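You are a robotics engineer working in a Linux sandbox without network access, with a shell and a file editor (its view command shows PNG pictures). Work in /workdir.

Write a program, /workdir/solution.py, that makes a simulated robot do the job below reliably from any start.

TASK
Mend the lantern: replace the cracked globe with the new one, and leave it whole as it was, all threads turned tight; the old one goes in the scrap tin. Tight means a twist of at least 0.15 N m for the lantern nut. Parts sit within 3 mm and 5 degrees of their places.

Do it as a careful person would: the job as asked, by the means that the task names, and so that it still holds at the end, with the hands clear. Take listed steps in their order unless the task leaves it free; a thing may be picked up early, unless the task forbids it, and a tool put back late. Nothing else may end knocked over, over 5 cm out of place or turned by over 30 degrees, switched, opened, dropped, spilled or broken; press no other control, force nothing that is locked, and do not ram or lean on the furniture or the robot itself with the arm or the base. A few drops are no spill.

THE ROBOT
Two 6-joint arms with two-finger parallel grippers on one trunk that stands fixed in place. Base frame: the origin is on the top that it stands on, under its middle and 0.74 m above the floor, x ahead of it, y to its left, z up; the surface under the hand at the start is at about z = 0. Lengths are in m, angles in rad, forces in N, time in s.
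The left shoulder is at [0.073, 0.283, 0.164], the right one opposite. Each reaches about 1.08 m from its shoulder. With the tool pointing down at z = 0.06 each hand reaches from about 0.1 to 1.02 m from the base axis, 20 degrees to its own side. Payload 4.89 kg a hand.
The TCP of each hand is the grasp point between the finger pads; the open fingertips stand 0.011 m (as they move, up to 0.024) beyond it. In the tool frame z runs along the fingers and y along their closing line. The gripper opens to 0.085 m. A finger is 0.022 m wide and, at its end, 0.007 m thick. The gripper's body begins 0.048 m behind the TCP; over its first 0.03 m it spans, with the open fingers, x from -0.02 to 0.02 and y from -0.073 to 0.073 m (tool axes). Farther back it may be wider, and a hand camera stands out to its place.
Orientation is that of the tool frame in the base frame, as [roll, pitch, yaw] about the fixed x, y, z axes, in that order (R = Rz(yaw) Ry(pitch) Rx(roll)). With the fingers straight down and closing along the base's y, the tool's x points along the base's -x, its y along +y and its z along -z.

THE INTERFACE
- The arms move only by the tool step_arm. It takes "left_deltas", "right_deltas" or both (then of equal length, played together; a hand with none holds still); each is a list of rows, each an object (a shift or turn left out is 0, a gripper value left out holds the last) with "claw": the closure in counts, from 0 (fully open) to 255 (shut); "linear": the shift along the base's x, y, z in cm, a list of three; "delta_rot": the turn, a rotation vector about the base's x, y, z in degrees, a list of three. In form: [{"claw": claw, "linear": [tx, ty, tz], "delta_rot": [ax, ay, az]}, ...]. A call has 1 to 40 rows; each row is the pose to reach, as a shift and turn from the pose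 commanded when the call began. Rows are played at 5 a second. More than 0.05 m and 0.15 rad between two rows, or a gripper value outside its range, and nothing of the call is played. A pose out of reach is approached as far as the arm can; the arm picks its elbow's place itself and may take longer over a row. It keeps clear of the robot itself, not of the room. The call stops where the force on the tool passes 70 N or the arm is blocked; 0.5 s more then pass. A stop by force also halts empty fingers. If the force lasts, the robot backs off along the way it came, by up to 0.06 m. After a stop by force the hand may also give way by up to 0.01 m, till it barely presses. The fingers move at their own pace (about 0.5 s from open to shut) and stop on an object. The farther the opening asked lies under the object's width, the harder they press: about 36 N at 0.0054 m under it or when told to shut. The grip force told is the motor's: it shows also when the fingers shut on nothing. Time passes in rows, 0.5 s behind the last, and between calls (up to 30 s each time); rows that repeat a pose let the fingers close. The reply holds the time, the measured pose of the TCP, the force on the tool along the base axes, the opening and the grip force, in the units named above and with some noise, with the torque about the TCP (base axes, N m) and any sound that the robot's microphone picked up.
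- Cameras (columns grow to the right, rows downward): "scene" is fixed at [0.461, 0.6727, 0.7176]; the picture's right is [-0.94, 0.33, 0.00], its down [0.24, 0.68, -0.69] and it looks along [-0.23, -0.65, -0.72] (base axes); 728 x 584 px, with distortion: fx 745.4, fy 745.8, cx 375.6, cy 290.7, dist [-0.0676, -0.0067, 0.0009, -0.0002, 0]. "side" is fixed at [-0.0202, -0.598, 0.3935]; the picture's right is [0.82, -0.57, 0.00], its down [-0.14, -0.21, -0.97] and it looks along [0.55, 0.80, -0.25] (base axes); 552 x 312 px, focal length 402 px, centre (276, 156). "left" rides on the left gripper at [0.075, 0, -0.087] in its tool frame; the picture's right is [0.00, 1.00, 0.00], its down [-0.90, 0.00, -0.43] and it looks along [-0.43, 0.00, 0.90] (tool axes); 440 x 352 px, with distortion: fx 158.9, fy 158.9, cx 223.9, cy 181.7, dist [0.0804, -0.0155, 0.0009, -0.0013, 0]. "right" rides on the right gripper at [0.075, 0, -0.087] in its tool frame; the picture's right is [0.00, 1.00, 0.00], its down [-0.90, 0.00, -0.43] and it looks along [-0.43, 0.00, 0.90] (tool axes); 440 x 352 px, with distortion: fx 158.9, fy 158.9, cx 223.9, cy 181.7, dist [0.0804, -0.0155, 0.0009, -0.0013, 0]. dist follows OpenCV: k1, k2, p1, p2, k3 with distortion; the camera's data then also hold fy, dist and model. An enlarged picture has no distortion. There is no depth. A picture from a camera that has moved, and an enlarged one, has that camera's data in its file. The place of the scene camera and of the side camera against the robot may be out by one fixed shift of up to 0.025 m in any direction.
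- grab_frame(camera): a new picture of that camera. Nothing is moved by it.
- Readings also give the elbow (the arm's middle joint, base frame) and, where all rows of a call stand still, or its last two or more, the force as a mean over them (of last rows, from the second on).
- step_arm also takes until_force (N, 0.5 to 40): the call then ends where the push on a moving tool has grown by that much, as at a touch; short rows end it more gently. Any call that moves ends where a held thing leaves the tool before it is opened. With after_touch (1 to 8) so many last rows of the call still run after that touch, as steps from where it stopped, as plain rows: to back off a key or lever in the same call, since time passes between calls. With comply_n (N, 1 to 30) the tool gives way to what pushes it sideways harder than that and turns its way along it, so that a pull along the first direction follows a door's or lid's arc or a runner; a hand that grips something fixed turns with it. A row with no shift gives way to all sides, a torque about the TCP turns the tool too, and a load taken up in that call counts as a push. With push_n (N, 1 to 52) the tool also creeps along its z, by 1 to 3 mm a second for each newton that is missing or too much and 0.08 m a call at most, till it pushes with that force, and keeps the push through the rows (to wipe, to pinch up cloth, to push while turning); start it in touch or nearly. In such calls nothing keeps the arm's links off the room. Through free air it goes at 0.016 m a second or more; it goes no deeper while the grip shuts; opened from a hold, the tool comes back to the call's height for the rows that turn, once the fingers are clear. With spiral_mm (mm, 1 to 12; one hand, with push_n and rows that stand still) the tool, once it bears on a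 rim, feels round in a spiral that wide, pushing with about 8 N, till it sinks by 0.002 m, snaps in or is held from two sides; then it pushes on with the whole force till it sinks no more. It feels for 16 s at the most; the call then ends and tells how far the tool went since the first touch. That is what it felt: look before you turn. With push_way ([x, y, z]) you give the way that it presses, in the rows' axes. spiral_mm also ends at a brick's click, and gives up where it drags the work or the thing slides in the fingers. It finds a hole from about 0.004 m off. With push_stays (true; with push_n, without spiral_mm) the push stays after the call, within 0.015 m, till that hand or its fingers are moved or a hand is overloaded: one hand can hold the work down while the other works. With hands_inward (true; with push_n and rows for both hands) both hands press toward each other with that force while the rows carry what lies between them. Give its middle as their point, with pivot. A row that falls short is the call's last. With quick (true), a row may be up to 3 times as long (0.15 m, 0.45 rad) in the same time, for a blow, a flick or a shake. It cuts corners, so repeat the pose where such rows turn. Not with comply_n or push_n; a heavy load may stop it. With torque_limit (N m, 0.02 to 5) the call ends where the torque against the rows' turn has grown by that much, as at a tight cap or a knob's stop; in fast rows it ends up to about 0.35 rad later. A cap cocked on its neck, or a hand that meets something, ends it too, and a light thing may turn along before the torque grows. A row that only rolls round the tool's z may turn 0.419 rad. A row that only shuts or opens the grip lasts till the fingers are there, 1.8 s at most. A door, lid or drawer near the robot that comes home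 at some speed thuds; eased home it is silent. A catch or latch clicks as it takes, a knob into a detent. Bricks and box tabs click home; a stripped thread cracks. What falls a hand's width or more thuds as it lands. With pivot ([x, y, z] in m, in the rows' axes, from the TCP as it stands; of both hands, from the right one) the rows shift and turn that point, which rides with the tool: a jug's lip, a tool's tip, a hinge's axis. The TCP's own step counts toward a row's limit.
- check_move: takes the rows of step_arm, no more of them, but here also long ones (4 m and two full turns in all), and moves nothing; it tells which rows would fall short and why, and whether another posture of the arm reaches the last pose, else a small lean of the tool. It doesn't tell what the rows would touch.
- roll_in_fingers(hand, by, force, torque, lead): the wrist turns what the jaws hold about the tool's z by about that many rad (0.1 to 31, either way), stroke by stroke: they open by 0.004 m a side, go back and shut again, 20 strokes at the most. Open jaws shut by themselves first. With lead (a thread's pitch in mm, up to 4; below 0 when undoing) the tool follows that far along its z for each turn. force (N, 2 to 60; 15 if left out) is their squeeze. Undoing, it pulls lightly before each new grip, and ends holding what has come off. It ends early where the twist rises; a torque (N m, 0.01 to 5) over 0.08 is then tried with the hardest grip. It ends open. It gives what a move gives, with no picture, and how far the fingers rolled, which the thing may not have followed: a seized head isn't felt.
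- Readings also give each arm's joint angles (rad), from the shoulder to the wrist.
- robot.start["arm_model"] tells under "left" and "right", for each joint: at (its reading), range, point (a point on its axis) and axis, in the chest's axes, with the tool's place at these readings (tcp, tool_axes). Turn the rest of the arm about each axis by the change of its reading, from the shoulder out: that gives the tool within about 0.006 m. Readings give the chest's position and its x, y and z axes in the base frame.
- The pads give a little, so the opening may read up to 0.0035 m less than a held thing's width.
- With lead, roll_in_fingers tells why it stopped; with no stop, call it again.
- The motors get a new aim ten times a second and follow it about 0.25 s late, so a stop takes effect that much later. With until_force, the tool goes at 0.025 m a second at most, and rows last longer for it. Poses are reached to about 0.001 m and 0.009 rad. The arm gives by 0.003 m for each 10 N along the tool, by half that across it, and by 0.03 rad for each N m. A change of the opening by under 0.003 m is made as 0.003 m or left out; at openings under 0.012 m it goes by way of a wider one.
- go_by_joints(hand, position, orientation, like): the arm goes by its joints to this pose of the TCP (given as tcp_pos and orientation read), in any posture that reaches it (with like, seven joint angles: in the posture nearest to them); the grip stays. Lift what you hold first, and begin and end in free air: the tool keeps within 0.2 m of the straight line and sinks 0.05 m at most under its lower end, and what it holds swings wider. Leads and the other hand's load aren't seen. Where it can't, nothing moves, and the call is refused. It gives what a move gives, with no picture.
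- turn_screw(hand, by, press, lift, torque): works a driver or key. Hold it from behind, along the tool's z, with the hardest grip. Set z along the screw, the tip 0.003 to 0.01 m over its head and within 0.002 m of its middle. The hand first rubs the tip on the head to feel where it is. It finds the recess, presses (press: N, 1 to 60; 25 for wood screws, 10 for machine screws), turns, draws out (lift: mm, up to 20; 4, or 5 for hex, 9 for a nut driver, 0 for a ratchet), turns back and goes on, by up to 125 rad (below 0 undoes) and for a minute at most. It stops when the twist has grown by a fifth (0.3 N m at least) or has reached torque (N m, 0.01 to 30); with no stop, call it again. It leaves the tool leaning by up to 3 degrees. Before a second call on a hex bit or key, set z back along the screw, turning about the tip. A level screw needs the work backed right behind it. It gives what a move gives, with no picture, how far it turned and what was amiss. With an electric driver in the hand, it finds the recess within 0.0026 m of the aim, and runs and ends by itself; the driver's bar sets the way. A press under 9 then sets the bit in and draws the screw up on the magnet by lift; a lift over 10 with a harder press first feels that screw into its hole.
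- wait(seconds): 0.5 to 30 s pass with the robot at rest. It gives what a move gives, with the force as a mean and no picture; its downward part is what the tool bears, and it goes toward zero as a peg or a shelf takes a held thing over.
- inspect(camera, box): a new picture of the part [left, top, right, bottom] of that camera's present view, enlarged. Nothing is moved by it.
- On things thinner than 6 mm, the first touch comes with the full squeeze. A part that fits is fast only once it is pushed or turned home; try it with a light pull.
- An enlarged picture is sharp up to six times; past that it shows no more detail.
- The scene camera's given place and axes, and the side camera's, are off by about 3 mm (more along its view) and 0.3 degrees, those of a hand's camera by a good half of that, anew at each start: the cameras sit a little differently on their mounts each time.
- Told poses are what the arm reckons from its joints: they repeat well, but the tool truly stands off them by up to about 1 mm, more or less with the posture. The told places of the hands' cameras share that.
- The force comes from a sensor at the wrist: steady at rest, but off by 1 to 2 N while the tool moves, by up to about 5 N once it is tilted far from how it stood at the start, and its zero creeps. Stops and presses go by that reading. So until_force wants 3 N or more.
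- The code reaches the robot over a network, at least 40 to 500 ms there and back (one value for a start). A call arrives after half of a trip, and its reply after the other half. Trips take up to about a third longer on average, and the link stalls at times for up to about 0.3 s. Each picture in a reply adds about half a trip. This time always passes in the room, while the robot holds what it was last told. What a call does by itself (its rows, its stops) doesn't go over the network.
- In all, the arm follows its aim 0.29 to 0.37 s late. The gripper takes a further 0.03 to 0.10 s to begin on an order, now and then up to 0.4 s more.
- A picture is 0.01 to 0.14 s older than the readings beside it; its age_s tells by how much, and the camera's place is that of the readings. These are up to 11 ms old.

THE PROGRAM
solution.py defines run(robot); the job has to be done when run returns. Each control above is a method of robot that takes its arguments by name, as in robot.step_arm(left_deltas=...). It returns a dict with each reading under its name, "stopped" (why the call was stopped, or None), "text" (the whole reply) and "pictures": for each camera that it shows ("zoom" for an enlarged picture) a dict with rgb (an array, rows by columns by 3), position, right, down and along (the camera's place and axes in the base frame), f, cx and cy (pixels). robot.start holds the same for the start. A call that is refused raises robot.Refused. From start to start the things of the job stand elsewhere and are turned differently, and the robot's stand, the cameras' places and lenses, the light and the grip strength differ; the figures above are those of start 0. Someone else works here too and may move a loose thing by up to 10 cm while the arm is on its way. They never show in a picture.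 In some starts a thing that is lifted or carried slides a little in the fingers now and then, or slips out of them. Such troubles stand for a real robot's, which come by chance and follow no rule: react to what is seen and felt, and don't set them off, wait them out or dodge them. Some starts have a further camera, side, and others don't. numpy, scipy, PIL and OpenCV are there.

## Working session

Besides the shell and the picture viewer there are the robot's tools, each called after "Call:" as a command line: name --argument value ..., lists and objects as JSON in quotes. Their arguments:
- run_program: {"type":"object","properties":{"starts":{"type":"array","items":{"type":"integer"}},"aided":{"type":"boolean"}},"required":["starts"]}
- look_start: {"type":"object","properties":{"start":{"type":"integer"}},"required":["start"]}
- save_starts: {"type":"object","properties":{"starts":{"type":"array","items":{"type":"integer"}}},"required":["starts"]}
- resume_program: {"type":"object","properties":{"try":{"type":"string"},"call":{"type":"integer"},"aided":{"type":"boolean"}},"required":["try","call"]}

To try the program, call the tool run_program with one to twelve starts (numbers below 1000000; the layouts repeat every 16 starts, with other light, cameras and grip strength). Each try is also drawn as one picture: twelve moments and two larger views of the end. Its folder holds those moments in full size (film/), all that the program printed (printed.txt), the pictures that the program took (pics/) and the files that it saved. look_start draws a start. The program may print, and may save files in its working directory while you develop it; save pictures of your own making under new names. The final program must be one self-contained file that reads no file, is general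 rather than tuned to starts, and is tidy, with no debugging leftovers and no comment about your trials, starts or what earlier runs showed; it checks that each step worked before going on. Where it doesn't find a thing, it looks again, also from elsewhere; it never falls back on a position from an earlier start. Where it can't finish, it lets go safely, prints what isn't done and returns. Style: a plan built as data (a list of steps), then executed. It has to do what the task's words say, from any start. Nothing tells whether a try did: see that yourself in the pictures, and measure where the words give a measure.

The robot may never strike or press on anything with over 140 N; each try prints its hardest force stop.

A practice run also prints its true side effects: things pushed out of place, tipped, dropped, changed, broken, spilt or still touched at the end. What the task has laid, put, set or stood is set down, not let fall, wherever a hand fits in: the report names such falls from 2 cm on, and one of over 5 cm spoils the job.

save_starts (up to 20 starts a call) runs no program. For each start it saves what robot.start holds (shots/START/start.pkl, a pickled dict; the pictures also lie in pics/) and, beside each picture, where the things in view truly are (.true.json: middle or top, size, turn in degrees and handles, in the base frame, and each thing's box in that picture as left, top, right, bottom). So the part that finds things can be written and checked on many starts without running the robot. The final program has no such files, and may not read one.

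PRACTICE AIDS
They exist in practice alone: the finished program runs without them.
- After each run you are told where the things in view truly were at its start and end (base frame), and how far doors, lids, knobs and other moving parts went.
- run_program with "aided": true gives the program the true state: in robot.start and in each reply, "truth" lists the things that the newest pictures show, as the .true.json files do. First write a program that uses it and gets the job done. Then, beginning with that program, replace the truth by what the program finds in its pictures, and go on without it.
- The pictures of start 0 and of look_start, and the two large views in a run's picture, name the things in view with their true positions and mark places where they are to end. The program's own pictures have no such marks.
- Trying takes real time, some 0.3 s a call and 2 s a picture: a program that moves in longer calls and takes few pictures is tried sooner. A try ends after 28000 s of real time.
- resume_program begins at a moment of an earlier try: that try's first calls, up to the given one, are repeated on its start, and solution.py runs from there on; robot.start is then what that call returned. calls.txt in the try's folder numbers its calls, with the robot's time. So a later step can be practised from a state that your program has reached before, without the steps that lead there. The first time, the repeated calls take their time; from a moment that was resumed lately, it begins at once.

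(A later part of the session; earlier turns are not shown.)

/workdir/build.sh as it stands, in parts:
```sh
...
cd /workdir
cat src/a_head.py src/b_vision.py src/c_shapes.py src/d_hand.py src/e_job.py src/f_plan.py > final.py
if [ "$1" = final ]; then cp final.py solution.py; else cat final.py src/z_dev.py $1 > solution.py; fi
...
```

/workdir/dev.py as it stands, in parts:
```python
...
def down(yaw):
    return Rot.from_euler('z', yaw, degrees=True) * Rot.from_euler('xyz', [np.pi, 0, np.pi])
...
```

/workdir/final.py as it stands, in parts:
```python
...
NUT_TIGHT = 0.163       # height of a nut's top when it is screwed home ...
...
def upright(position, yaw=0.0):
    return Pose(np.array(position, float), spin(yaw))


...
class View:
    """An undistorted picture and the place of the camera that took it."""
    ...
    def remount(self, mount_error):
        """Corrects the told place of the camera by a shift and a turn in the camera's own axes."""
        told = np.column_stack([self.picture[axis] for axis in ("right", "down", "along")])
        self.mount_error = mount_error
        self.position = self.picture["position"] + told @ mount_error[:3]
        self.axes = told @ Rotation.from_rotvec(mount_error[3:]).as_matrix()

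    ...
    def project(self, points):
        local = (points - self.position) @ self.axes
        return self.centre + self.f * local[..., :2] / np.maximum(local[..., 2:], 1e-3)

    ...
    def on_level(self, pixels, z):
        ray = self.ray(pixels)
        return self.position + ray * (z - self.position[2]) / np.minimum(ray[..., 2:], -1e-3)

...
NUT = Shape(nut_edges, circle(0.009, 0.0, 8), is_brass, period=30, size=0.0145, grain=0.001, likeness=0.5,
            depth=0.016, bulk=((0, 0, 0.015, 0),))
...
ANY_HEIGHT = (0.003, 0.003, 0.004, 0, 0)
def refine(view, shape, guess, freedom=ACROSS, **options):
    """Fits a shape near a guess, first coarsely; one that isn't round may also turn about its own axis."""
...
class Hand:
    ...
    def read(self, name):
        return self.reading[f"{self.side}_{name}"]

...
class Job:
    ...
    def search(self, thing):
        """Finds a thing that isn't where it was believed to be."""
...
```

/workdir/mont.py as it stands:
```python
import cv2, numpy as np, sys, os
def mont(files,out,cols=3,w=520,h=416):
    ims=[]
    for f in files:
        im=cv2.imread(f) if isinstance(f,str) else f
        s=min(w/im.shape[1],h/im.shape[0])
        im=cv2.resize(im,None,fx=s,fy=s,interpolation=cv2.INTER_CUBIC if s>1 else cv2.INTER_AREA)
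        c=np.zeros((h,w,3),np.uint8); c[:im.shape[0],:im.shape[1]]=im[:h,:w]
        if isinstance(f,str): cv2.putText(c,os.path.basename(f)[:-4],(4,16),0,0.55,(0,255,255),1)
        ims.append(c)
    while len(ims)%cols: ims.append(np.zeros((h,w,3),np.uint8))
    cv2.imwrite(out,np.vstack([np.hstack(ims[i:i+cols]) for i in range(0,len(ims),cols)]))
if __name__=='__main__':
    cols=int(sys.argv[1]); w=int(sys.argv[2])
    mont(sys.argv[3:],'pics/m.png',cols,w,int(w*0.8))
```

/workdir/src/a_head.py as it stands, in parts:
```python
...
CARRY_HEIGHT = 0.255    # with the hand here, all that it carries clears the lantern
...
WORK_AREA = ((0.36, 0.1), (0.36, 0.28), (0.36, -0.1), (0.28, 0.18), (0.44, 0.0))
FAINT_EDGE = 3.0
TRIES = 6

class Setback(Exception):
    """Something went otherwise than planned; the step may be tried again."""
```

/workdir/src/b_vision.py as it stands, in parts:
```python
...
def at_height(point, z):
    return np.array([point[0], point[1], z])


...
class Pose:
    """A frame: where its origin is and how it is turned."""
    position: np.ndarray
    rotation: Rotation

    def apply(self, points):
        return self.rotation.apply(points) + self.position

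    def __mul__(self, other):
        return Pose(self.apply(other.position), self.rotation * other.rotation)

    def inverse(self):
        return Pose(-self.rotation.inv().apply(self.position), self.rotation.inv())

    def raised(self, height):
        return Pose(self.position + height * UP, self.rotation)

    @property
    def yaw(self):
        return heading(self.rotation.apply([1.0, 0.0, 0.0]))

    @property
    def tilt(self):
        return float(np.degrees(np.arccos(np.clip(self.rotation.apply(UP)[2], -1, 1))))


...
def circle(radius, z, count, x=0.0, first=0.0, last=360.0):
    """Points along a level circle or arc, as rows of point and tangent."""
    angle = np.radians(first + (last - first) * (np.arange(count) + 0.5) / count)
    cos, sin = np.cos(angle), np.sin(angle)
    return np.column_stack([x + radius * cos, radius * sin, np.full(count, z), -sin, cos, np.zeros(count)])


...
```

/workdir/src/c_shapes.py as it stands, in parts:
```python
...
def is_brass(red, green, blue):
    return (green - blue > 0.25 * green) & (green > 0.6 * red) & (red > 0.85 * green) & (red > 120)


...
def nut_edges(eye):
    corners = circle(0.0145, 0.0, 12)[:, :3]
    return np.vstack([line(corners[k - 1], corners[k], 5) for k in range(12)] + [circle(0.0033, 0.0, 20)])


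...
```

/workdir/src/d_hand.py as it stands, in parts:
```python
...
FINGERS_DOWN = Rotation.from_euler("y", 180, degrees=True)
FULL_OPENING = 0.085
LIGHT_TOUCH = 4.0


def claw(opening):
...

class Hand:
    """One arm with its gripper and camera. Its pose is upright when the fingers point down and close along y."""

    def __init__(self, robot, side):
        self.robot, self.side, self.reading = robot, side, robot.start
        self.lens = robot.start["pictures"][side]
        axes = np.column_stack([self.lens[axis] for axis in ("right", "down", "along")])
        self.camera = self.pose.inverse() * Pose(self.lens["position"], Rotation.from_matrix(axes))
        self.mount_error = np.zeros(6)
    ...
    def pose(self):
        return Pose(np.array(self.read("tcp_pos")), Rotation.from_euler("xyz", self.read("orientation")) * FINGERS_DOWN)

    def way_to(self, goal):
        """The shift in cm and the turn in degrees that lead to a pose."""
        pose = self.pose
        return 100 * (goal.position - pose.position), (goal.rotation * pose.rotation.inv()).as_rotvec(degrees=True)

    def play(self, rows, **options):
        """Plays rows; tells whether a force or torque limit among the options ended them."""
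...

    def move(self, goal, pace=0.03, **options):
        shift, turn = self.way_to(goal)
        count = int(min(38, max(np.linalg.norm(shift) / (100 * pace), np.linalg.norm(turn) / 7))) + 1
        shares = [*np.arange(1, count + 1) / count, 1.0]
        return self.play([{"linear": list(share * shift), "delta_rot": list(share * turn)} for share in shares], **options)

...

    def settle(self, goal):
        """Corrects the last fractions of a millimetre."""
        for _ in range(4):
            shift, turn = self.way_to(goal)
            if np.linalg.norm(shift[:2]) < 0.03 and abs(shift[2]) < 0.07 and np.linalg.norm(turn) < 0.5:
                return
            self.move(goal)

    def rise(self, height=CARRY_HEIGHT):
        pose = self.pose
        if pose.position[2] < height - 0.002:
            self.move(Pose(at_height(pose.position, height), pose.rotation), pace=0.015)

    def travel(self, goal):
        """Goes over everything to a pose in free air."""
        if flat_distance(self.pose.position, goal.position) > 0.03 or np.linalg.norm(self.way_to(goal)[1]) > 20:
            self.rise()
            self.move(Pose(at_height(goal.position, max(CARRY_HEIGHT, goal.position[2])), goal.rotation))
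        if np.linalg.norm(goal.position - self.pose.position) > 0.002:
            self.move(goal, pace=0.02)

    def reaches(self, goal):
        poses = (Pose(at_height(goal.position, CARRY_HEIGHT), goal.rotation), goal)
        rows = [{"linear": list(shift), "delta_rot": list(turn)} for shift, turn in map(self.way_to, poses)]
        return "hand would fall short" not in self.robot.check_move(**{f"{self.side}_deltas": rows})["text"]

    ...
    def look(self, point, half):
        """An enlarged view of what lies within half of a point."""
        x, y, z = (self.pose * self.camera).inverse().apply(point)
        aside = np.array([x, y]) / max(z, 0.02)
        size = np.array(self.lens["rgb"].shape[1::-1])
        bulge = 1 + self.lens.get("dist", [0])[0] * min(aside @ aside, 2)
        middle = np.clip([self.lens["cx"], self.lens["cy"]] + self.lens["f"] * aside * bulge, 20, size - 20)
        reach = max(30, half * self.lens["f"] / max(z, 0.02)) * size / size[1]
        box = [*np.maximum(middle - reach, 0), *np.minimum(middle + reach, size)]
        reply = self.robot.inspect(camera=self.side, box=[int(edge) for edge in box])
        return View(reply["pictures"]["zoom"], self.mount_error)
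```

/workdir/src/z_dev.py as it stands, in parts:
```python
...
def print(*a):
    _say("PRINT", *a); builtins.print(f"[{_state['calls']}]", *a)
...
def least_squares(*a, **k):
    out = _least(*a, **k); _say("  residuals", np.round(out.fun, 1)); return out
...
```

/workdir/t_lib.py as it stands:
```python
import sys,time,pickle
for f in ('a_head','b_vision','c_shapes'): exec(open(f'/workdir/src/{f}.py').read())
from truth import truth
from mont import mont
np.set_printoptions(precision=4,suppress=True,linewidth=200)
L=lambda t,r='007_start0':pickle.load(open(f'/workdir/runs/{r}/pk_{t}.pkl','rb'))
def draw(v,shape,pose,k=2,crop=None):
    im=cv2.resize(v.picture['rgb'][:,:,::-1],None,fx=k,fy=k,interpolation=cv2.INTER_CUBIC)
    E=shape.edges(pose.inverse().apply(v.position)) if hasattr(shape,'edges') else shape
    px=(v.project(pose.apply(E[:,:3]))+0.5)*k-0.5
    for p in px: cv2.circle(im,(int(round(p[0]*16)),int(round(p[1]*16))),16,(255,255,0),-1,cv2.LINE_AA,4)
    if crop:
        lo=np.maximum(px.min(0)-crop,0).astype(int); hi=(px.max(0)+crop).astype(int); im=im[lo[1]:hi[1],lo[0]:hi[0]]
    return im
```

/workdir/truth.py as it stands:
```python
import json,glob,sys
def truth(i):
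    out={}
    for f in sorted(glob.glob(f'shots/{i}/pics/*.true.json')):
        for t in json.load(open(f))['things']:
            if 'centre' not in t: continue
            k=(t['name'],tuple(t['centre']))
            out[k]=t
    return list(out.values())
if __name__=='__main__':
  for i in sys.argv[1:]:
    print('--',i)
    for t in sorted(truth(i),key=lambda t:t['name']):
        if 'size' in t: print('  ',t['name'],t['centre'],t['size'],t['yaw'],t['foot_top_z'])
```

```bash
cd /workdir && cat > zp.py <<'E'
import glob,sys,json,cv2,numpy as np
def zfile(run,n): return sorted(glob.glob(f'/workdir/runs/{run}/pics/*_zoom.png'))[n-1]
def zpic(run,n):
    f=zfile(run,n); d=json.load(open(f[:-4]+'.json'))
    d={k:(np.array(v) if isinstance(v,list) else v) for k,v in d.items()}
    d['rgb']=cv2.imread(f)[:,:,::-1].copy(); return d
if __name__=='__main__':
    from mont import mont
    cols=int(sys.argv[1]); w=int(sys.argv[2]); run=sys.argv[3]
    ims=[]
    for n in sys.argv[4:]:
        im=cv2.imread(zfile(run,int(n))); cv2.putText(im,n,(4,18),0,0.6,(0,255,255),1); ims.append(im)
    mont(ims,'/workdir/pics/m.png',cols,w,int(w*0.8))
E
python3 zp.py 3 520 011_start3 55 56 57 114 115 116; sed -n 490,520p runs/011_start3/log.txt | cut -c1-220; sed -n 896,930p runs/011_start3/log.txt | cut -c1-260
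```

```text
[ 259  503.2]    picture 55 [182, 180, 265, 247]
[ 259  503.2]   check_grip -> False ([ 0.0018 -0.0002 -0.0153] y-22.3 t0.6)
[ 260  504.6]    arm 2  [0.2523, -0.115, 0.0482] yaw 29.6 F [0.3, 0.2, 0.2] Mz 0.01 w 0.0269 g 20.9  
[ 260  504.6]       TRUE lantern nut [0.253, -0.115, 0.025] yaw -128.0 tilt 1 [0.017, 0.033]
[ 261  505.7]    arm 2  [0.2525, -0.1138, 0.049] yaw 30.1 F [0.1, 0.2, 0.2] Mz 0.01 w 0.0269 g 21.6  
[ 261  505.7]       TRUE lantern nut [0.253, -0.113, 0.026] yaw -127.0 tilt 1 [0.018, 0.034]
[ 262  506.8]    arm 2  [0.2526, -0.1138, 0.0478] yaw 30.1 F [-0.1, 0.5, -0.3] Mz 0.01 w 0.0269 g 21.9  
[ 262  506.8]       TRUE lantern nut [0.253, -0.113, 0.024] yaw -127.0 tilt 1 [0.016, 0.033]
[ 263  508.6]    arm 10 {'until_force': 4.0} [0.2529, -0.114, 0.0434] yaw 30.1 F [-0.7, -0.1, 1.2] Mz 0.02 w 0.0269 g 21.9 stopped in row 6 (left hand): the force on the tool changed by as much as was asked; the c 
[ 263  508.6]       TRUE lantern nut [0.254, -0.114, 0.02] yaw -127.0 tilt 0 [0.012, 0.028]
[ 264  509.9]    arm 2  [0.2529, -0.114, 0.0433] yaw 30.1 F [-0.4, -0.2, 0.8] Mz 0.02 w 0.0384 g 0.2  
[ 265  513.2]    arm 13 {'until_force': 4.0} [0.2524, -0.114, 0.0982] yaw 30.1 F [-0.3, 0.6, 0.2] Mz 0.0 w 0.0384 g 0.0  
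[ 265  513.2]   set_down ([ 0.2541 -0.1134  0.028 ] y30.0 t0.0) 30.0000 -> None 
[ 266  513.2]    picture 56 [184, 151, 262, 214]
[ 266  513.2]   spot second nut . -> False ([ 0.2541 -0.1134  0.028 ] y7.8 t0.0) [0.11]
[ 266  513.2] PRINT Trying to put the second nut aside: the second nut isn't where it was put.
[ 267  514.2]    arm 1  [0.2524, -0.114, 0.0981] yaw 30.1 F [-0.3, 0.4, 0.2] Mz 0.01 w 0.0384 g 0.0  
[ 268  515.5]    arm 2  [0.2524, -0.114, 0.0981] yaw 30.1 F [-0.4, 0.5, 0.0] Mz 0.01 w 0.0503 g 0.0  
[ 269  518.6]    arm 12  [0.2531, -0.1139, 0.255] yaw 30.1 F [0.7, 0.3, 0.3] Mz 0.0 w 0.0503 g 0.0  
[ 270  518.6]    check every row is in reach
[ 270  518.6]   roomy_pose second nut [ 0.2541 -0.1134  0.0425] -> ([ 0.2541 -0.1134  0.0425] y-75.0 t0.0) 
[ 271  522.8]    arm 17  [0.2539, -0.1132, 0.2551] yaw -75.0 F [0.8, 0.4, 0.6] Mz 0.01 w 0.0503 g 0.1  
[ 272  525.2]    arm 9  [0.2539, -0.1134, 0.0972] yaw -75.0 F [0.0, -0.1, 0.5] Mz 0.01 w 0.0503 g 0.1  
[ 273  526.5]    arm 2  [0.2539, -0.1134, 0.0972] yaw -75.0 F [-0.1, -0.3, 0.4] Mz 0.01 w 0.0384 g 0.1  
[ 274  526.5]    picture 57 [184, 150, 263, 213]
[ 274  526.5]   spot second nut . -> True ([ 0.2543 -0.1135  0.028 ] y7.3 t0.0) [0.97, 0.97, 0.65]
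[ 275  527.8]    arm 2  [0.2541, -0.1136, 0.0882] yaw -75.0 F [-0.1, 0.2, 1.1] Mz 0.01 w 0.0384 g 0.0  
[ 276  530.7]    arm 11 {'until_force': 4.0} [0.2546, -0.1133, 0.0418] yaw -75.0 F [0.2, -0.4, 1.1] Mz 0.02 w 0.0384 g 0.0  
[ 277  530.7]    picture 58 [185, 182, 260, 242]
[ 277  530.7]   spot second nut . 0.0060 -> True ([ 0.2545 -0.1134  0.028 ] y7.6 t0.0) [0.97, 0.97, 0.29]
[ 278  531.9]    arm 2  [0.2548, -0.1135, 0.0428] yaw -75.0 F [0.0, -0.2, 0.9] Mz 0.02 w 0.0384 g 0.1  
[ 482  822.4]    picture 112 [185, 182, 260, 242]
[ 482  822.4]   close_on first nut -> None ([-0.0002  0.001  -0.014 ] y-52.4 t0.1)
[ 483  824.9]    arm 9 {'until_force': 4.0} [0.3336, 0.3648, 0.0566] yaw -45.1 F [0.5, 0.6, -0.4] Mz 0.0 w 0.0289 g 29.1  
[ 483  824.9]       TRUE lantern nut [0.333, 0.365, 0.035] yaw -53.0 tilt 1 [0.027, 0.043]
[ 484  828.6]    arm 15  [0.3335, 0.3648, 0.2549] yaw -45.1 F [-0.2, 0.6, -0.1] Mz 0.01 w 0.0289 g 28.8  
[ 484  828.6]       TRUE lantern nut [0.333, 0.365, 0.233] yaw -53.0 tilt 1 [0.225, 0.241]
[ 485  831.4]    arm 10  [0.3756, 0.1383, 0.2547] yaw -101.9 F [0.5, 0.2, 0.0] Mz 0.02 w 0.0289 g 29.2  
[ 485  831.4]       TRUE lantern nut [0.376, 0.139, 0.233] yaw -109.0 tilt 1 [0.225, 0.241]
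[ 486  831.4]    picture 113 [138, 38, 306, 173]
[ 486  831.4]   spot lantern . -> True ([0.3903 0.2114 0.    ] y-101.6 t0.0) [0.65, 0.23, 0.22]
[ 487  832.9]    arm 3  [0.3804, 0.1649, 0.2286] yaw -101.8 F [0.1, -0.4, 0.6] Mz 0.02 w 0.0289 g 28.7  
[ 487  832.9]       TRUE lantern nut [0.38, 0.165, 0.207] yaw -109.0 tilt 1 [0.199, 0.215]
[ 488  832.9]    picture 114 [186, 151, 261, 211]
[ 488  832.9]   spot rod . 0.0025 -> True ([0.3807 0.1637 0.16  ] y0.0 t0.0) [0.81, 0.81, 0.81]
[ 489  832.9]    picture 115 [181, 177, 267, 245]
[ 489  832.9]   check_grip -> False ([-0.0008  0.0004 -0.014 ] y-52.8 t0.1)
[ 490  835.7]    arm 8 {'until_force': 4.0} [0.3803, 0.1631, 0.1947] yaw -101.5 F [0.5, 0.5, -0.9] Mz 0.02 w 0.0289 g 28.4  
[ 490  835.7]       TRUE lantern nut [0.38, 0.164, 0.173] yaw -109.0 tilt 1 [0.165, 0.181]
[ 491  835.7]    picture 116 [181, 177, 266, 245]
[ 491  835.7]   check_grip -> False ([-0.0005  0.0004 -0.014 ] y-53.9 t0.1)
[ 492  837.9]    arm 14 {'until_force': 4.0} [0.3805, 0.1628, 0.1887] yaw -101.5 F [0.0, 0.4, 0.3] Mz 0.03 w 0.0289 g 29.1 stopped in row 7 (left hand): the force on the tool changed by as much as was asked; the c 
[ 492  837.9]       TRUE lantern nut [0.381, 0.163, 0.167] yaw -109.0 tilt 0 [0.159, 0.175]
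[ 493  854.4]    arm 2 {'push_n': 8, 'spiral_mm': 3} [0.3728, 0.154, 0.179] yaw -102.0 F [-8.5, -3.8, 8.9] Mz 0.02 w 0.0269 g 22.4  ['the left tool went since the first touch: [-0.0071, -0.0087, -0.0044]']
[ 493  854.4]       TRUE lantern tank [0.391, 0.195, 0.086] yaw -113.0 tilt 0 [0.012, 0.16]
[ 493  854.4]       TRUE globe [0.391, 0.194, 0.097] yaw 100.0 tilt 0 [0.052, 0.142]
[ 493  854.4]       TRUE lantern hood [0.391, 0.195, 0.17] yaw -113.0 tilt 0 [0.144, 0.196]
[ 493  854.4]       TRUE lantern nut [0.372, 0.151, 0.161] yaw -125.0 tilt 0 [0.153, 0.17]
[ 493  854.4]       TRUE cracked globe [0.352, 0.013, 0.061] yaw -42.0 tilt 0 [0.016, 0.106]
[ 493  854.4]       TRUE scrap tin [0.353, 0.014, 0.025] yaw -14.0 tilt 0 [0.012, 0.037]
[ 494  856.1]    arm 2  [0.3727, 0.1541, 0.179] yaw -102.0 F [-0.1, 0.0, 0.3] Mz 0.02 w 0.0381 g 0.1  
[ 495  859.2]    arm 12 {'until_force': 4.0} [0.3741, 0.1552, 0.2306] yaw -102.0 F [0.4, 0.1, 1.2] Mz 0.01 w 0.0381 g 0.1  
[ 495  859.2]   set_down ([0.3807 0.1637 0.1695] y0.0 t0.0) -101.6005 0.0065 -> None 
[ 496  859.2]    picture 117 [185, 141, 270, 209]
[ 496  859.2]   spot first nut . -> True ([0.3726 0.1514 0.1695] y-140.0 t0.0) [0.95, 0.25, 0.15]
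[ 496  859.2] PRINT Trying to set the first nut on its rod: the first nut doesn't sit right.
```

View /workdir/pics/m.png

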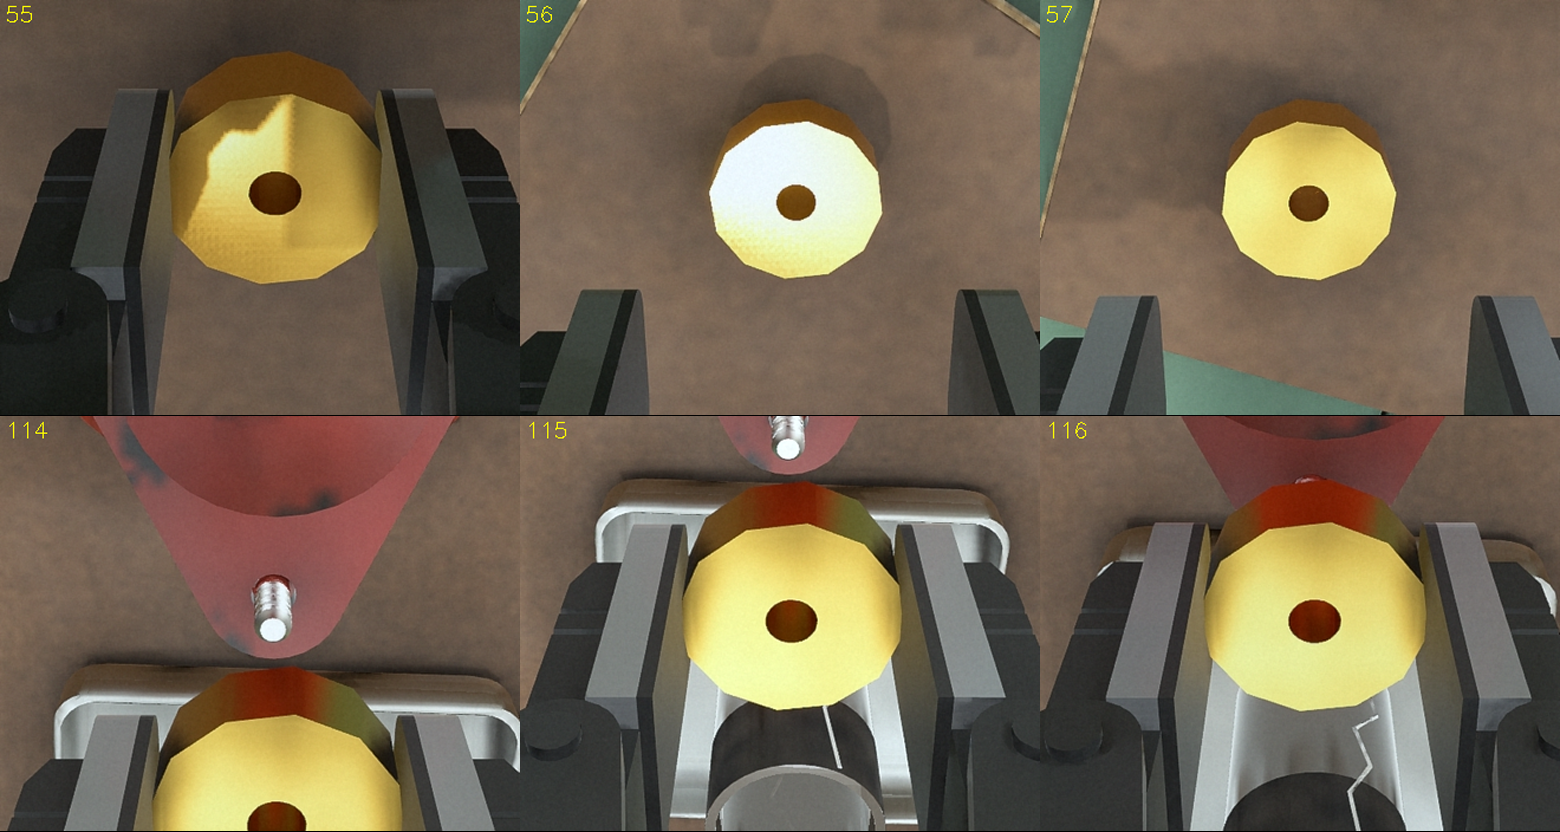

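```bash
cd /workdir && sed -n 363,402p runs/011_start3/log.txt | cut -c1-200 | grep -v TRUE; sed -n 200,212p runs/011_start3/calls.txt | cut -c1-200; python3 - <<'E'
from truth import truth
import numpy as np
for i in range(16):
    d={}
    for t in truth(i):
        if 'size' in t: d.setdefault(t['name'],t)
    s=''
    for n in ('lantern tank','globe','scrap tin','lantern work board'):
        if n in d:
            c=d[n]['centre']; s+=f" {n[-5:]} ({c[0]:.2f},{c[1]:.2f}) y{d[n]['yaw']:.0f} r{np.hypot(c[0]-.073,c[1]-.283):.2f} |"
    print(i,s)
E
```

```text
[ 199  396.6] STEP put the second nut aside cpu 15
[ 200  396.6]    check every row is in reach
[ 200  396.6]   parking_pose second nut -> ([0.2741 0.3266 0.0425] y30.0 t0.0) 
[ 201  401.5]    arm 21  [0.2749, 0.3264, 0.2554] yaw 29.8 F [0.2, -0.6, 0.3] Mz 0.0 w 0.0269 g 21.4  
[ 202  401.5]    picture 41 [92, 42, 355, 253]
[ 202  401.5]   spot scrap tin . -> False ([0.3516 0.0166 0.037 ] y-14.1 t0.0) []
[ 202  401.5]   spot scrap tin . 0.1100 180 -> False ([0.3516 0.0166 0.037 ] y-14.1 t0.0) [0.12]
[ 202  401.5]   spot first nut . -> True ([0.3333 0.365  0.028 ] y-97.1 t0.0) [0.92, 0.91, 0.24]
[ 202  401.5]   spot new globe . -> False ([0.4581 0.3459 0.102 ] y-0.0 t0.0) [0.21, 0.2, 0.18]
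[ 202  401.5]   spot new globe . 0.1100 180 -> False ([0.4581 0.3459 0.102 ] y-0.0 t0.0) [0.29, 0.28, 0.28]
[ 203  401.5]    picture 42 [181, 177, 266, 245]
[ 203  401.5]   check_grip -> True ([ 0.0019 -0.0004 -0.0153] y-22.6 t0.6)
[ 204  403.2]    arm 2  [0.2726, 0.326, 0.2551] yaw 30.2 F [-0.1, -0.6, 0.9] Mz 0.0 w 0.0269 g 20.9  
[ 205  412.3]    arm 40 {'until_force': 4.0} [0.2726, 0.326, 0.0483] yaw 30.2 F [0.0, -0.5, 0.6] Mz 0.01 w 0.0269 g 21.5  
[ 206  412.3]    picture 43 [180, 179, 264, 246]
[ 206  412.3]   check_grip -> False ([ 0.0021 -0.0004 -0.0153] y-22.3 t0.6)
[ 207  413.7]    arm 2  [0.2726, 0.3261, 0.0481] yaw 29.7 F [0.8, -0.4, 0.6] Mz 0.01 w 0.0269 g 21.5  
[ 208  414.8]    arm 2  [0.2714, 0.3261, 0.0487] yaw 30.1 F [0.1, -0.4, 1.0] Mz 0.0 w 0.0269 g 21.9  
[ 209  415.9]    arm 2  [0.2729, 0.326, 0.0478] yaw 30.1 F [0.3, 0.4, 0.7] Mz 0.01 w 0.0269 g 21.8  
[ 210  417.0]    arm 2  [0.272, 0.3252, 0.0486] yaw 30.1 F [0.2, 0.0, 0.4] Mz 0.0 w 0.0269 g 21.4  
[ 211  418.7]    arm 10 {'until_force': 4.0} [0.2716, 0.3259, 0.0452] yaw 29.6 F [0.3, -0.6, 0.7] Mz 0.01 w 0.0269 g 21.8  
[ 211  418.7] PRINT Trying to put the second nut aside: the second nut didn't come to rest at the right height.
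[ 212  419.6]    arm 1  [0.2716, 0.3259, 0.0452] yaw 29.6 F [0.3, -0.6, 0.7] Mz 0.01 w 0.0269 g 21.3  
[ 213  423.3]    arm 15  [0.2715, 0.3262, 0.255] yaw 29.6 F [-0.3, -0.3, 0.2] Mz 0.0 w 0.0269 g 21.4  
[ 214  423.3]    check every row is in reach
[ 214  423.3]   parking_pose second nut -> ([0.2741 0.3266 0.0425] y30.0 t0.0) 
[ 215  424.6]    arm 2  [0.2752, 0.3262, 0.2553] yaw 30.1 F [0.0, -0.2, 0.5] Mz 0.0 w 0.0269 g 20.9  
[ 216  424.6]    picture 44 [92, 43, 355, 253]
[ 216  424.6]   spot scrap tin . -> False ([0.3516 0.0166 0.037 ] y-14.1 t0.0) []
[ 216  424.6]   spot scrap tin . 0.1100 180 -> False ([0.3516 0.0166 0.037 ] y-14.1 t0.0) []
[ 216  424.6]   spot first nut . -> True ([0.3334 0.3651 0.028 ] y-96.8 t0.0) [0.92, 0.91, 0.88]
200 396.6 s check_move
201 401.5 s step_arm
202 401.6 s inspect
203 401.9 s inspect
204 403.2 s step_arm
205 412.3 s step_arm
206 412.4 s inspect
207 413.7 s step_arm
208 414.8 s step_arm
209 415.9 s step_arm
210 417.0 s step_arm
211 418.7 s step_arm
212 419.6 s step_arm
0   tank (0.34,0.10) y-87 r0.33 | globe (0.35,0.22) y-146 r0.29 | p tin (0.33,-0.10) y-89 r0.46 | board (0.31,0.11) y-89 r0.29 |
1   tank (0.37,-0.01) y-110 r0.42 | globe (0.40,0.18) y-8 r0.35 | p tin (0.36,-0.17) y-93 r0.54 | board (0.35,0.04) y-93 r0.37 |
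2   tank (0.34,0.05) y-119 r0.36 | globe (0.39,0.19) y105 r0.33 | p tin (0.32,-0.15) y-92 r0.50 |
3   tank (0.39,0.22) y-105 r0.32 | globe (0.46,0.34) y139 r0.39 | p tin (0.35,0.01) y-14 r0.39 | board (0.35,0.14) y-93 r0.31 |
4   tank (0.29,0.05) y-103 r0.32 | globe (0.28,0.18) y-59 r0.23 | p tin (0.30,-0.16) y-125 r0.50 | board (0.31,-0.03) y-90 r0.39 |
5   tank (0.35,0.23) y-123 r0.29 | globe (0.35,0.39) y-63 r0.30 |
6   tank (0.27,0.03) y-82 r0.32 | globe (0.39,0.15) y85 r0.34 | board (0.32,0.06) y-90 r0.33 |
7   tank (0.29,0.12) y-106 r0.27 | globe (0.33,0.26) y73 r0.25 | p tin (0.32,-0.11) y-92 r0.46 | board (0.30,0.10) y-92 r0.29 |
8   tank (0.39,0.05) y-110 r0.39 | globe (0.46,0.20) y18 r0.39 | p tin (0.38,-0.21) y-90 r0.58 | board (0.36,0.00) y-90 r0.40 |
9   tank (0.28,0.09) y-75 r0.28 | globe (0.42,0.15) y-121 r0.37 | p tin (0.34,-0.12) y-89 r0.48 | board (0.31,0.09) y-89 r0.31 |
10   tank (0.31,0.09) y-120 r0.30 | globe (0.44,0.06) y-94 r0.43 | p tin (0.38,-0.11) y-90 r0.50 | board (0.36,0.10) y-90 r0.34 |
11   tank (0.27,-0.03) y-60 r0.37 | globe (0.31,0.20) y-20 r0.25 | p tin (0.33,-0.24) y-90 r0.58 |
12   tank (0.33,0.20) y-66 r0.27 | globe (0.37,0.34) y63 r0.30 |
13   tank (0.34,0.11) y-55 r0.32 | globe (0.37,0.27) y-75 r0.30 | p tin (0.37,-0.10) y-92 r0.49 |
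14   tank (0.34,-0.03) y-72 r0.41 | globe (0.31,0.16) y56 r0.26 | p tin (0.33,-0.20) y-86 r0.55 | board (0.30,0.01) y-86 r0.36 |
15   tank (0.23,0.20) y-86 r0.18 | globe (0.27,0.33) y-169 r0.20 | p tin (0.27,-0.04) y-92 r0.38 | board (0.26,0.17) y-92 r0.22 |
```

```bash
cd /workdir && python3 - <<'E'
import pickle,numpy as np
np.set_printoptions(precision=3,suppress=True)
for i in range(16):
    try: s=pickle.load(open(f'shots/{i}/start.pkl','rb'))
    except Exception as e: print(i,e); continue
    m=s['arm_model']['left']
    print(i,s['left_tcp_pos'],s['right_tcp_pos'],s['chest position'], s['left_joint angles'])
print(m)
E
```

```text
0 [0.5199, 0.33, 0.3827] [0.556, -0.0762, 0.3288] [0.0001, 0.0001, 0.1642] [-0.096, -0.096, 0.0, 1.571, 1.473, 1.571, -0.096]
1 [0.5367, 0.2639, 0.3444] [0.4986, -0.2569, 0.3443] [0.0001, 0.0001, 0.1638] [0.045, -0.019, 0.0, 1.595, 1.574, 1.571, 0.045]
2 [0.5056, 0.2438, 0.3979] [0.5323, -0.1751, 0.344] [-0.0001, 0.0, 0.164] [0.093, -0.066, 0.0, 1.504, 1.438, 1.571, 0.093]
3 [0.4472, 0.5719, 0.3957] [0.4737, 0.0248, 0.3972] [-0.0, -0.0001, 0.1641] [-0.702, -0.222, 0.0, 1.641, 1.419, 1.571, -0.702]
4 [0.5018, 0.2515, 0.3891] [0.4583, -0.1259, 0.3931] [0.0, -0.0, 0.1638] [0.077, -0.086, 0.0, 1.545, 1.459, 1.571, 0.077]
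5 [0.4984, 0.5205, 0.3953] [0.6535, -0.2818, 0.2723] [-0.0, 0.0, 0.164] [-0.529, -0.14, 0.0, 1.578, 1.438, 1.571, -0.529]
6 [0.5176, 0.2162, 0.3718] [0.5727, -0.2541, 0.3898] [-0.0002, -0.0001, 0.164] [0.148, -0.021, 0.0, 1.527, 1.508, 1.573, 0.148]
7 [0.4296, 0.3609, 0.4025] [0.5598, -0.0409, 0.346] [-0.0, -0.0, 0.1641] [-0.208, -0.323, 0.0, 1.696, 1.374, 1.569, -0.206]
8 [0.5755, 0.3064, 0.386] [0.3785, -0.0875, 0.4253] [0.0, 0.0001, 0.164] [-0.04, 0.047, 0.0, 1.422, 1.471, 1.571, -0.04]
9 [0.4481, 0.3365, 0.3492] [0.4685, -0.0753, 0.4255] [-0.0, 0.0001, 0.1641] [-0.134, -0.281, 0.0, 1.805, 1.522, 1.571, -0.136]
10 [0.617, 0.3994, 0.3434] [0.5507, -0.1073, 0.3351] [0.0001, 0.0001, 0.1641] [-0.206, 0.115, 0.0, 1.457, 1.574, 1.571, -0.206]
11 [0.4539, 0.1411, 0.4211] [0.4726, -0.3023, 0.426] [-0.0001, -0.0001, 0.164] [0.335, -0.051, 0.0, 1.429, 1.381, 1.573, 0.333]
12 [0.4827, 0.641, 0.3772] [0.513, -0.2817, 0.3776] [0.0001, 0.0, 0.1641] [-0.766, -0.079, 0.0, 1.569, 1.492, 1.569, -0.766]
13 [0.4452, 0.4296, 0.3419] [0.3805, -0.0785, 0.4177] [0.0001, -0.0, 0.1639] [-0.38, -0.312, 0.0, 1.843, 1.531, 1.571, -0.38]
14 [0.5428, 0.1416, 0.3505] [0.4741, -0.2999, 0.4086] [0.0, -0.0001, 0.164] [0.279, 0.115, 0.0, 1.438, 1.555, 1.569, 0.279]
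15 [0.3104, 0.7825, 0.353] [0.388, 0.0093, 0.3787] [0.0001, 0.0001, 0.1641] [-1.276, -0.171, 0.0, 1.71, 1.541, 1.571, -1.276]
{'at': [-1.27566, -0.17069, 0.00017, 1.71077, 1.54043, 1.57045, -1.27566], 'range': [[-2.96706, 2.96706], [-1.65806, 1.95477], [0.0, 0.0], [0.03491, 2.86234], [-1.15192, 4.76475], [-2.96706, 2.96706], [-3.05433, 3.05433]], 'point': [[0.06, 0.42, 0.0], [0.192, 0.3799, 0.0], [0.192, 0.3799, 0.0], [0.0457, 0.3489, 0.4189], [0.1597, 0.7238, 0.4309], [0.2812, 0.6869, 0.4309], [0.3103, 0.7826, 0.3309]], 'axis': [[0.0, 0.0, -1.0], [-0.9568, 0.2908, 0.0], [0.0, 0.0, 0.0], [-0.9568, 0.2908, 0.0], [0.9568, -0.2908, 0.0], [0.2908, 0.9568, 0.0003], [-0.0004, -0.0002, 1.0]], 'slides': [False, False, False, False, False, False, False], 'tcp': [0.3103, 0.7826, 0.1889], 'tool_axes': [[-1.0, 0.0, -0.0004], [0.0, 1.0, 0.0002], [0.0004, 0.0002, -1.0]]}
```

```bash
cd /workdir && grep -n "picture \(4\|9\|11\|12\) \|mount\|centre_on" runs/011_start0/log.txt | head -12 | cut -c1-200; cat > t_cal2.py <<'E'
from t_lib import *
from zp import zpic
import re
for run in ('011_start0','011_start3'):
    log=open(f'runs/{run}/log.txt').read().split('\n')
    seen=[];cur=None;close=[]
    for l in log:
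        m=re.search(r'picture (\d+) ',l)
        if m: cur=int(m[1])
        m=re.search(r'spot (first|second) nut \. (0.0060 )?-> True \(\[(.*?)\] y(\S+)',l)
        if m:
            p=upright([float(x) for x in m[3].split()],float(m[4]))
            if cur<=9:
                v=View(zpic(run,cur),np.zeros(6)); seen.append((v,int(m[1]=='second'),v.project(p.position)))
            elif m[2] and abs(p.position[2]-0.163)<1e-5: close.append((cur,p))
    for span in (0,1):
        def misfit(u):
            for v,_,_ in seen: v.remount(u[:6])
            n=u[6:].reshape(2,2)
            ap=[v.on_level(px,NUT_TIGHT)[:2]-n[k] for v,k,px in seen]
            return np.concatenate([u[:3]/0.002,u[3:6]/0.003,np.ravel(ap)/0.00015,[span*(np.linalg.norm(n[0]-n[1])-0.096)/0.00003]])
        st=np.concatenate([np.zeros(6),seen[0][0].on_level(seen[0][2],NUT_TIGHT)[:2],seen[1][0].on_level(seen[1][2],NUT_TIGHT)[:2]])
        f=least_squares(misfit,st,x_scale=0.001,loss='soft_l1'); n=f.x[6:].reshape(2,2)
        print(run,span,f.x[:6]*1000,'span',np.linalg.norm(n[0]-n[1]),'rms',np.sqrt(np.mean(f.fun[6:]**2)), n.ravel())
        for c,p in close:
            v=View(zpic(run,c),f.x[:6]); a,q=refine(v,NUT,p); b,q2=refine(v,NUT,a,ANY_HEIGHT); print('   ',c,a.position,b.position,round(q,2),round(q2,2))
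E
python3 t_cal2.py
```

```text
21:[  11   23.8]    picture 4 [164, 115, 282, 209]
46:[  26   39.7]    picture 9 [146, 117, 300, 241]
50:[  26   39.7]   mount [-1.2714 -0.3292  1.8794 -0.4256  1.9857  0.9893] ([0.3429 0.1008 0.    ] y-86.7 t0.0)
60:[  34   50.8]    picture 11 [185, 183, 260, 243]
66:[  38   55.6]   centre_on first nut -86.6748 -> None ([0.3457 0.0522 0.1621] y-101.5 t0.0)
68:[  40   58.0]    picture 12 [186, 183, 261, 243]
73:[  43   61.7]   centre_on first nut -132.6748 -> None ([0.3454 0.0525 0.1622] y-101.6 t0.0)
83:[  50   80.2]   centre_on first nut -132.6748 -> None ([0.345  0.052  0.1628] y-128.8 t0.0)
97:[  57   98.4]   centre_on first nut -132.6748 -> None ([0.344  0.0518 0.1636] y-144.2 t0.0)
110:[  64  116.9]   centre_on first nut -132.6748 -> None ([0.3432 0.0512 0.1648] y-127.9 t0.0)
123:[  71  135.4]   centre_on first nut -132.6748 -> None ([0.3428 0.0512 0.1654] y-127.4 t0.0)
133:[  78  153.9]   centre_on first nut -132.6748 -> None ([0.3426 0.0513 0.1661] y-119.3 t0.0)
011_start0 0 [-1.3405 -0.3353  2.0246 -0.3918  2.2871  1.081 ] span 0.09513663179497447 rms 0.7327863092495616 [0.3456 0.0533 0.3401 0.1483]
    11 [0.3457 0.0529 0.163 ] [0.3457 0.0522 0.162 ] 0.85 0.91
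011_start0 1 [-1.3524 -0.663   0.2744 -2.5158  2.2517  1.1055] span 0.09599715765912638 rms 0.9035883659130498 [0.3456 0.0529 0.3401 0.1487]
    11 [0.3457 0.0525 0.163 ] [0.3456 0.053  0.1636] 0.89 0.91
011_start3 0 [-1.7357  2.372  -0.2283  4.5681 -0.0296  0.3544] span 0.096331414429764 rms 0.7205280840637959 [0.3756 0.1694 0.4003 0.2625]
    11 [0.3754 0.1693 0.163 ] [0.3756 0.1699 0.1639] 0.92 0.97
    26 [0.3959 0.2552 0.163 ] [0.3961 0.2559 0.1641] 0.89 0.97
011_start3 1 [-1.7298  2.5307  0.4217  5.5362 -0.0357  0.3486] span 0.09600117687240003 rms 0.7130755508105299 [0.3757 0.1696 0.4003 0.2624]
    11 [0.3755 0.1694 0.163 ] [0.3755 0.1695 0.1633] 0.96 0.97
    26 [0.396  0.2553 0.163 ] [0.396  0.2556 0.1635] 0.95 0.97
```

```bash
cd /workdir && cp -r src src_v1 && python3 - <<'E'
import re
p='src/c_shapes.py'; s=open(p).read()
s=s.replace('''    return (green - blue > 0.25 * green) & (green > 0.6 * red) & (red > 0.85 * green) & (red > 120)
''','''    yellow = (green - blue > 0.25 * green) & (green > 0.6 * red) & (red > 0.85 * green) & (red > 120)
    return yellow | (np.minimum(red, green) > GLARE)
''')
s=s.replace("circle(0.0145, 0.0, 12)","circle(0.01455, 0.0, 12)")
open(p,'w').write(s)
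p='src/a_head.py'; s=open(p).read()
s=s.replace("FAINT_EDGE = 3.0\n","FAINT_EDGE = 3.0        # in grey levels for each pixel\nGLARE = 215\n")
open(p,'w').write(s)

p='src/d_hand.py'; s=open(p).read()
a=s.index('class Hand:'); b=s.index('    def move(self')
s=s[:a]+'''def camera_pose(picture):
    return Pose(np.array(picture["position"]),
                Rotation.from_matrix(np.column_stack([picture[axis] for axis in ("right", "down", "along")])))


class Hand:
    """One arm with its gripper and camera. Its pose is upright when the fingers point down and close along y."""

    def __init__(self, robot, side):
        self.robot, self.side, self.reading = robot, side, robot.start
        self.pose = self.aim = self.measured_pose()
        self.poses_averaged = 1
        self.lens = robot.start["pictures"][side]
        self.camera = self.pose.inverse() * camera_pose(self.lens)
        self.mount_error = np.zeros(6)

    def read(self, name):
        return self.reading[f"{self.side}_{name}"]

    def measured_pose(self):
        return Pose(np.array(self.read("tcp_pos")), Rotation.from_euler("xyz", self.read("orientation")) * FINGERS_DOWN)

    def way_to(self, goal):
        """The shift in cm and the turn in degrees that lead from the commanded pose to another."""
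        return 100 * (goal.position - self.aim.position), (goal.rotation * self.aim.rotation.inv()).as_rotvec(degrees=True)

    def play(self, rows, **options):
        """Plays rows; tells whether a force or torque limit among the options ended them.

        Rows count from the commanded pose, which isn't told, and the measured one scatters round it. So the
        commanded pose is followed through the rows and averaged with what is measured.
        """
        self.reading = self.robot.step_arm(**{f"{self.side}_deltas": rows}, **options)
        self.pose, stopped = self.measured_pose(), self.reading["stopped"]
        shift, turn = (np.array(rows[-1].get(key, np.zeros(3))) for key in ("linear", "delta_rot"))
        self.aim = Pose(self.aim.position + shift / 100, Rotation.from_rotvec(turn, degrees=True) * self.aim.rotation)
        shift, turn = self.way_to(self.pose)
        astray = stopped or np.linalg.norm(shift) > 0.2 or np.linalg.norm(turn) > 1.5
        self.poses_averaged = 1 if astray else min(self.poses_averaged + 1, 6)
        self.aim = Pose(self.aim.position + shift / 100 / self.poses_averaged,
                        Rotation.from_rotvec(turn / self.poses_averaged, degrees=True) * self.aim.rotation)
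        if stopped and (not options or "left the tool" in stopped):
            raise Setback(stopped.split(";")[0])
        return bool(stopped)

'''+s[b:]
a=s.index('    def settle(self'); b=s.index('    def rise(self')
s=s[:a]+'''    def wiggle(self, radius):
        """Goes once round a small level circle while pressing down."""
        round_trip = circle(100 * radius, 0.0, 10)[:, :3]
        self.play([{"linear": list(point)} for point in round_trip] + [{}] * 2, push_n=FIRM_TOUCH)

'''+s[b:]
s=s.replace('''        pose = self.pose
        if pose.position[2] < height - 0.002:
            self.move(Pose(at_height(pose.position, height), pose.rotation), pace=0.015)
''','''        if self.aim.position[2] < height - 0.002:
            self.move(self.aim.at(height), pace=0.015)
''')
s=s.replace('''            self.move(Pose(at_height(goal.position, max(CARRY_HEIGHT, goal.position[2])), goal.rotation))
        if np.linalg.norm(goal.position - self.pose.position) > 0.002:
''','''            self.move(goal.at(max(CARRY_HEIGHT, goal.position[2])))
        shift, turn = self.way_to(goal)
        if np.linalg.norm(shift) > 0.1 or np.linalg.norm(turn) > 1:
''')
s=s.replace('''        poses = (Pose(at_height(goal.position, CARRY_HEIGHT), goal.rotation), goal)
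        rows = [{"linear": list(shift), "delta_rot": list(turn)} for shift, turn in map(self.way_to, poses)]
''','''        ways = map(self.way_to, (goal.at(CARRY_HEIGHT), goal.raised(-0.02)))
        rows = [{"linear": list(shift), "delta_rot": list(turn)} for shift, turn in ways]
''')
s=s.replace('''        reply = self.robot.inspect(camera=self.side, box=[int(edge) for edge in box])
        return View(reply["pictures"]["zoom"], self.mount_error)
''','''        picture = self.robot.inspect(camera=self.side, box=[int(edge) for edge in box])["pictures"]["zoom"]
        return View(picture, self.mount_error)
''')
s=s.replace("LIGHT_TOUCH = 4.0\n","LIGHT_TOUCH = 4.0\nFIRM_TOUCH = 6.0\n")
open(p,'w').write(s)

p='src/b_vision.py'; s=open(p).read()
s=s.replace('''    @property
    def yaw(self):''','''    def at(self, height):
        return Pose(at_height(self.position, height), self.rotation)

    @property
    def yaw(self):''')
open(p,'w').write(s)
E
cat runs/011_start3/pics/000_left.json; python3 - <<'E'
import json,glob,numpy as np,re
from zp import zfile
for n in (10,11,12,13,115,116): print(n,open(zfile('011_start3',n)[:-4]+'.json').read())
E
```

```text
{"position": [0.3727, 0.5724, 0.4832], "right": [0.0002, 1.0, -0.0001], "down": [0.9028, -0.0002, 0.4302], "along": [0.4302, -0.0003, -0.9028], "f": 158.9, "cx": 223.9, "cy": 181.7, "fy": 158.9, "dist": [0.0804, -0.0155, 0.0009, -0.0013, 0], "model": "radial", "age_s": 0.034}10 {"position": [0.395, 0.2431, 0.3199], "right": [0.9662, -0.2576, 0.0045], "down": [-0.2342, -0.871, 0.432], "along": [-0.1074, -0.4185, -0.9018], "f": 887.0, "cx": 224.7, "cy": 182.0, "age_s": 0.025}
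11 {"position": [0.396, 0.2416, 0.2652], "right": [0.9663, -0.2577, -0.0023], "down": [-0.2321, -0.874, 0.4269], "along": [-0.112, -0.412, -0.9043], "f": 937.2, "cx": 227.9, "cy": 10.3, "age_s": 0.046}
12 {"position": [0.4416, 0.2072, 0.2656], "right": [0.4888, -0.8723, -0.001], "down": [-0.7861, -0.4409, 0.4331], "along": [-0.3782, -0.211, -0.9013], "f": 936.2, "cx": 222.2, "cy": 4.5, "age_s": 0.047}
13 {"position": [0.4431, 0.2072, 0.2663], "right": [0.4864, -0.8738, 0.0001], "down": [-0.7891, -0.4392, 0.4293], "along": [-0.3751, -0.2089, -0.9032], "f": 937.2, "cx": 227.9, "cy": -1.3, "age_s": 0.04}
115 {"position": [0.3965, 0.2394, 0.3155], "right": [0.9789, -0.2046, 0.0006], "down": [-0.1844, -0.8809, 0.4358], "along": [-0.0886, -0.4267, -0.9001], "f": 817.4, "cx": 219.1, "cy": 26.8, "age_s": 0.028}
116 {"position": [0.3959, 0.2369, 0.2827], "right": [0.9801, -0.1984, -0.0009], "down": [-0.1791, -0.8863, 0.4271], "along": [-0.0855, -0.4185, -0.9042], "f": 827.2, "cx": 221.7, "cy": 25.0, "age_s": 0.036}
```

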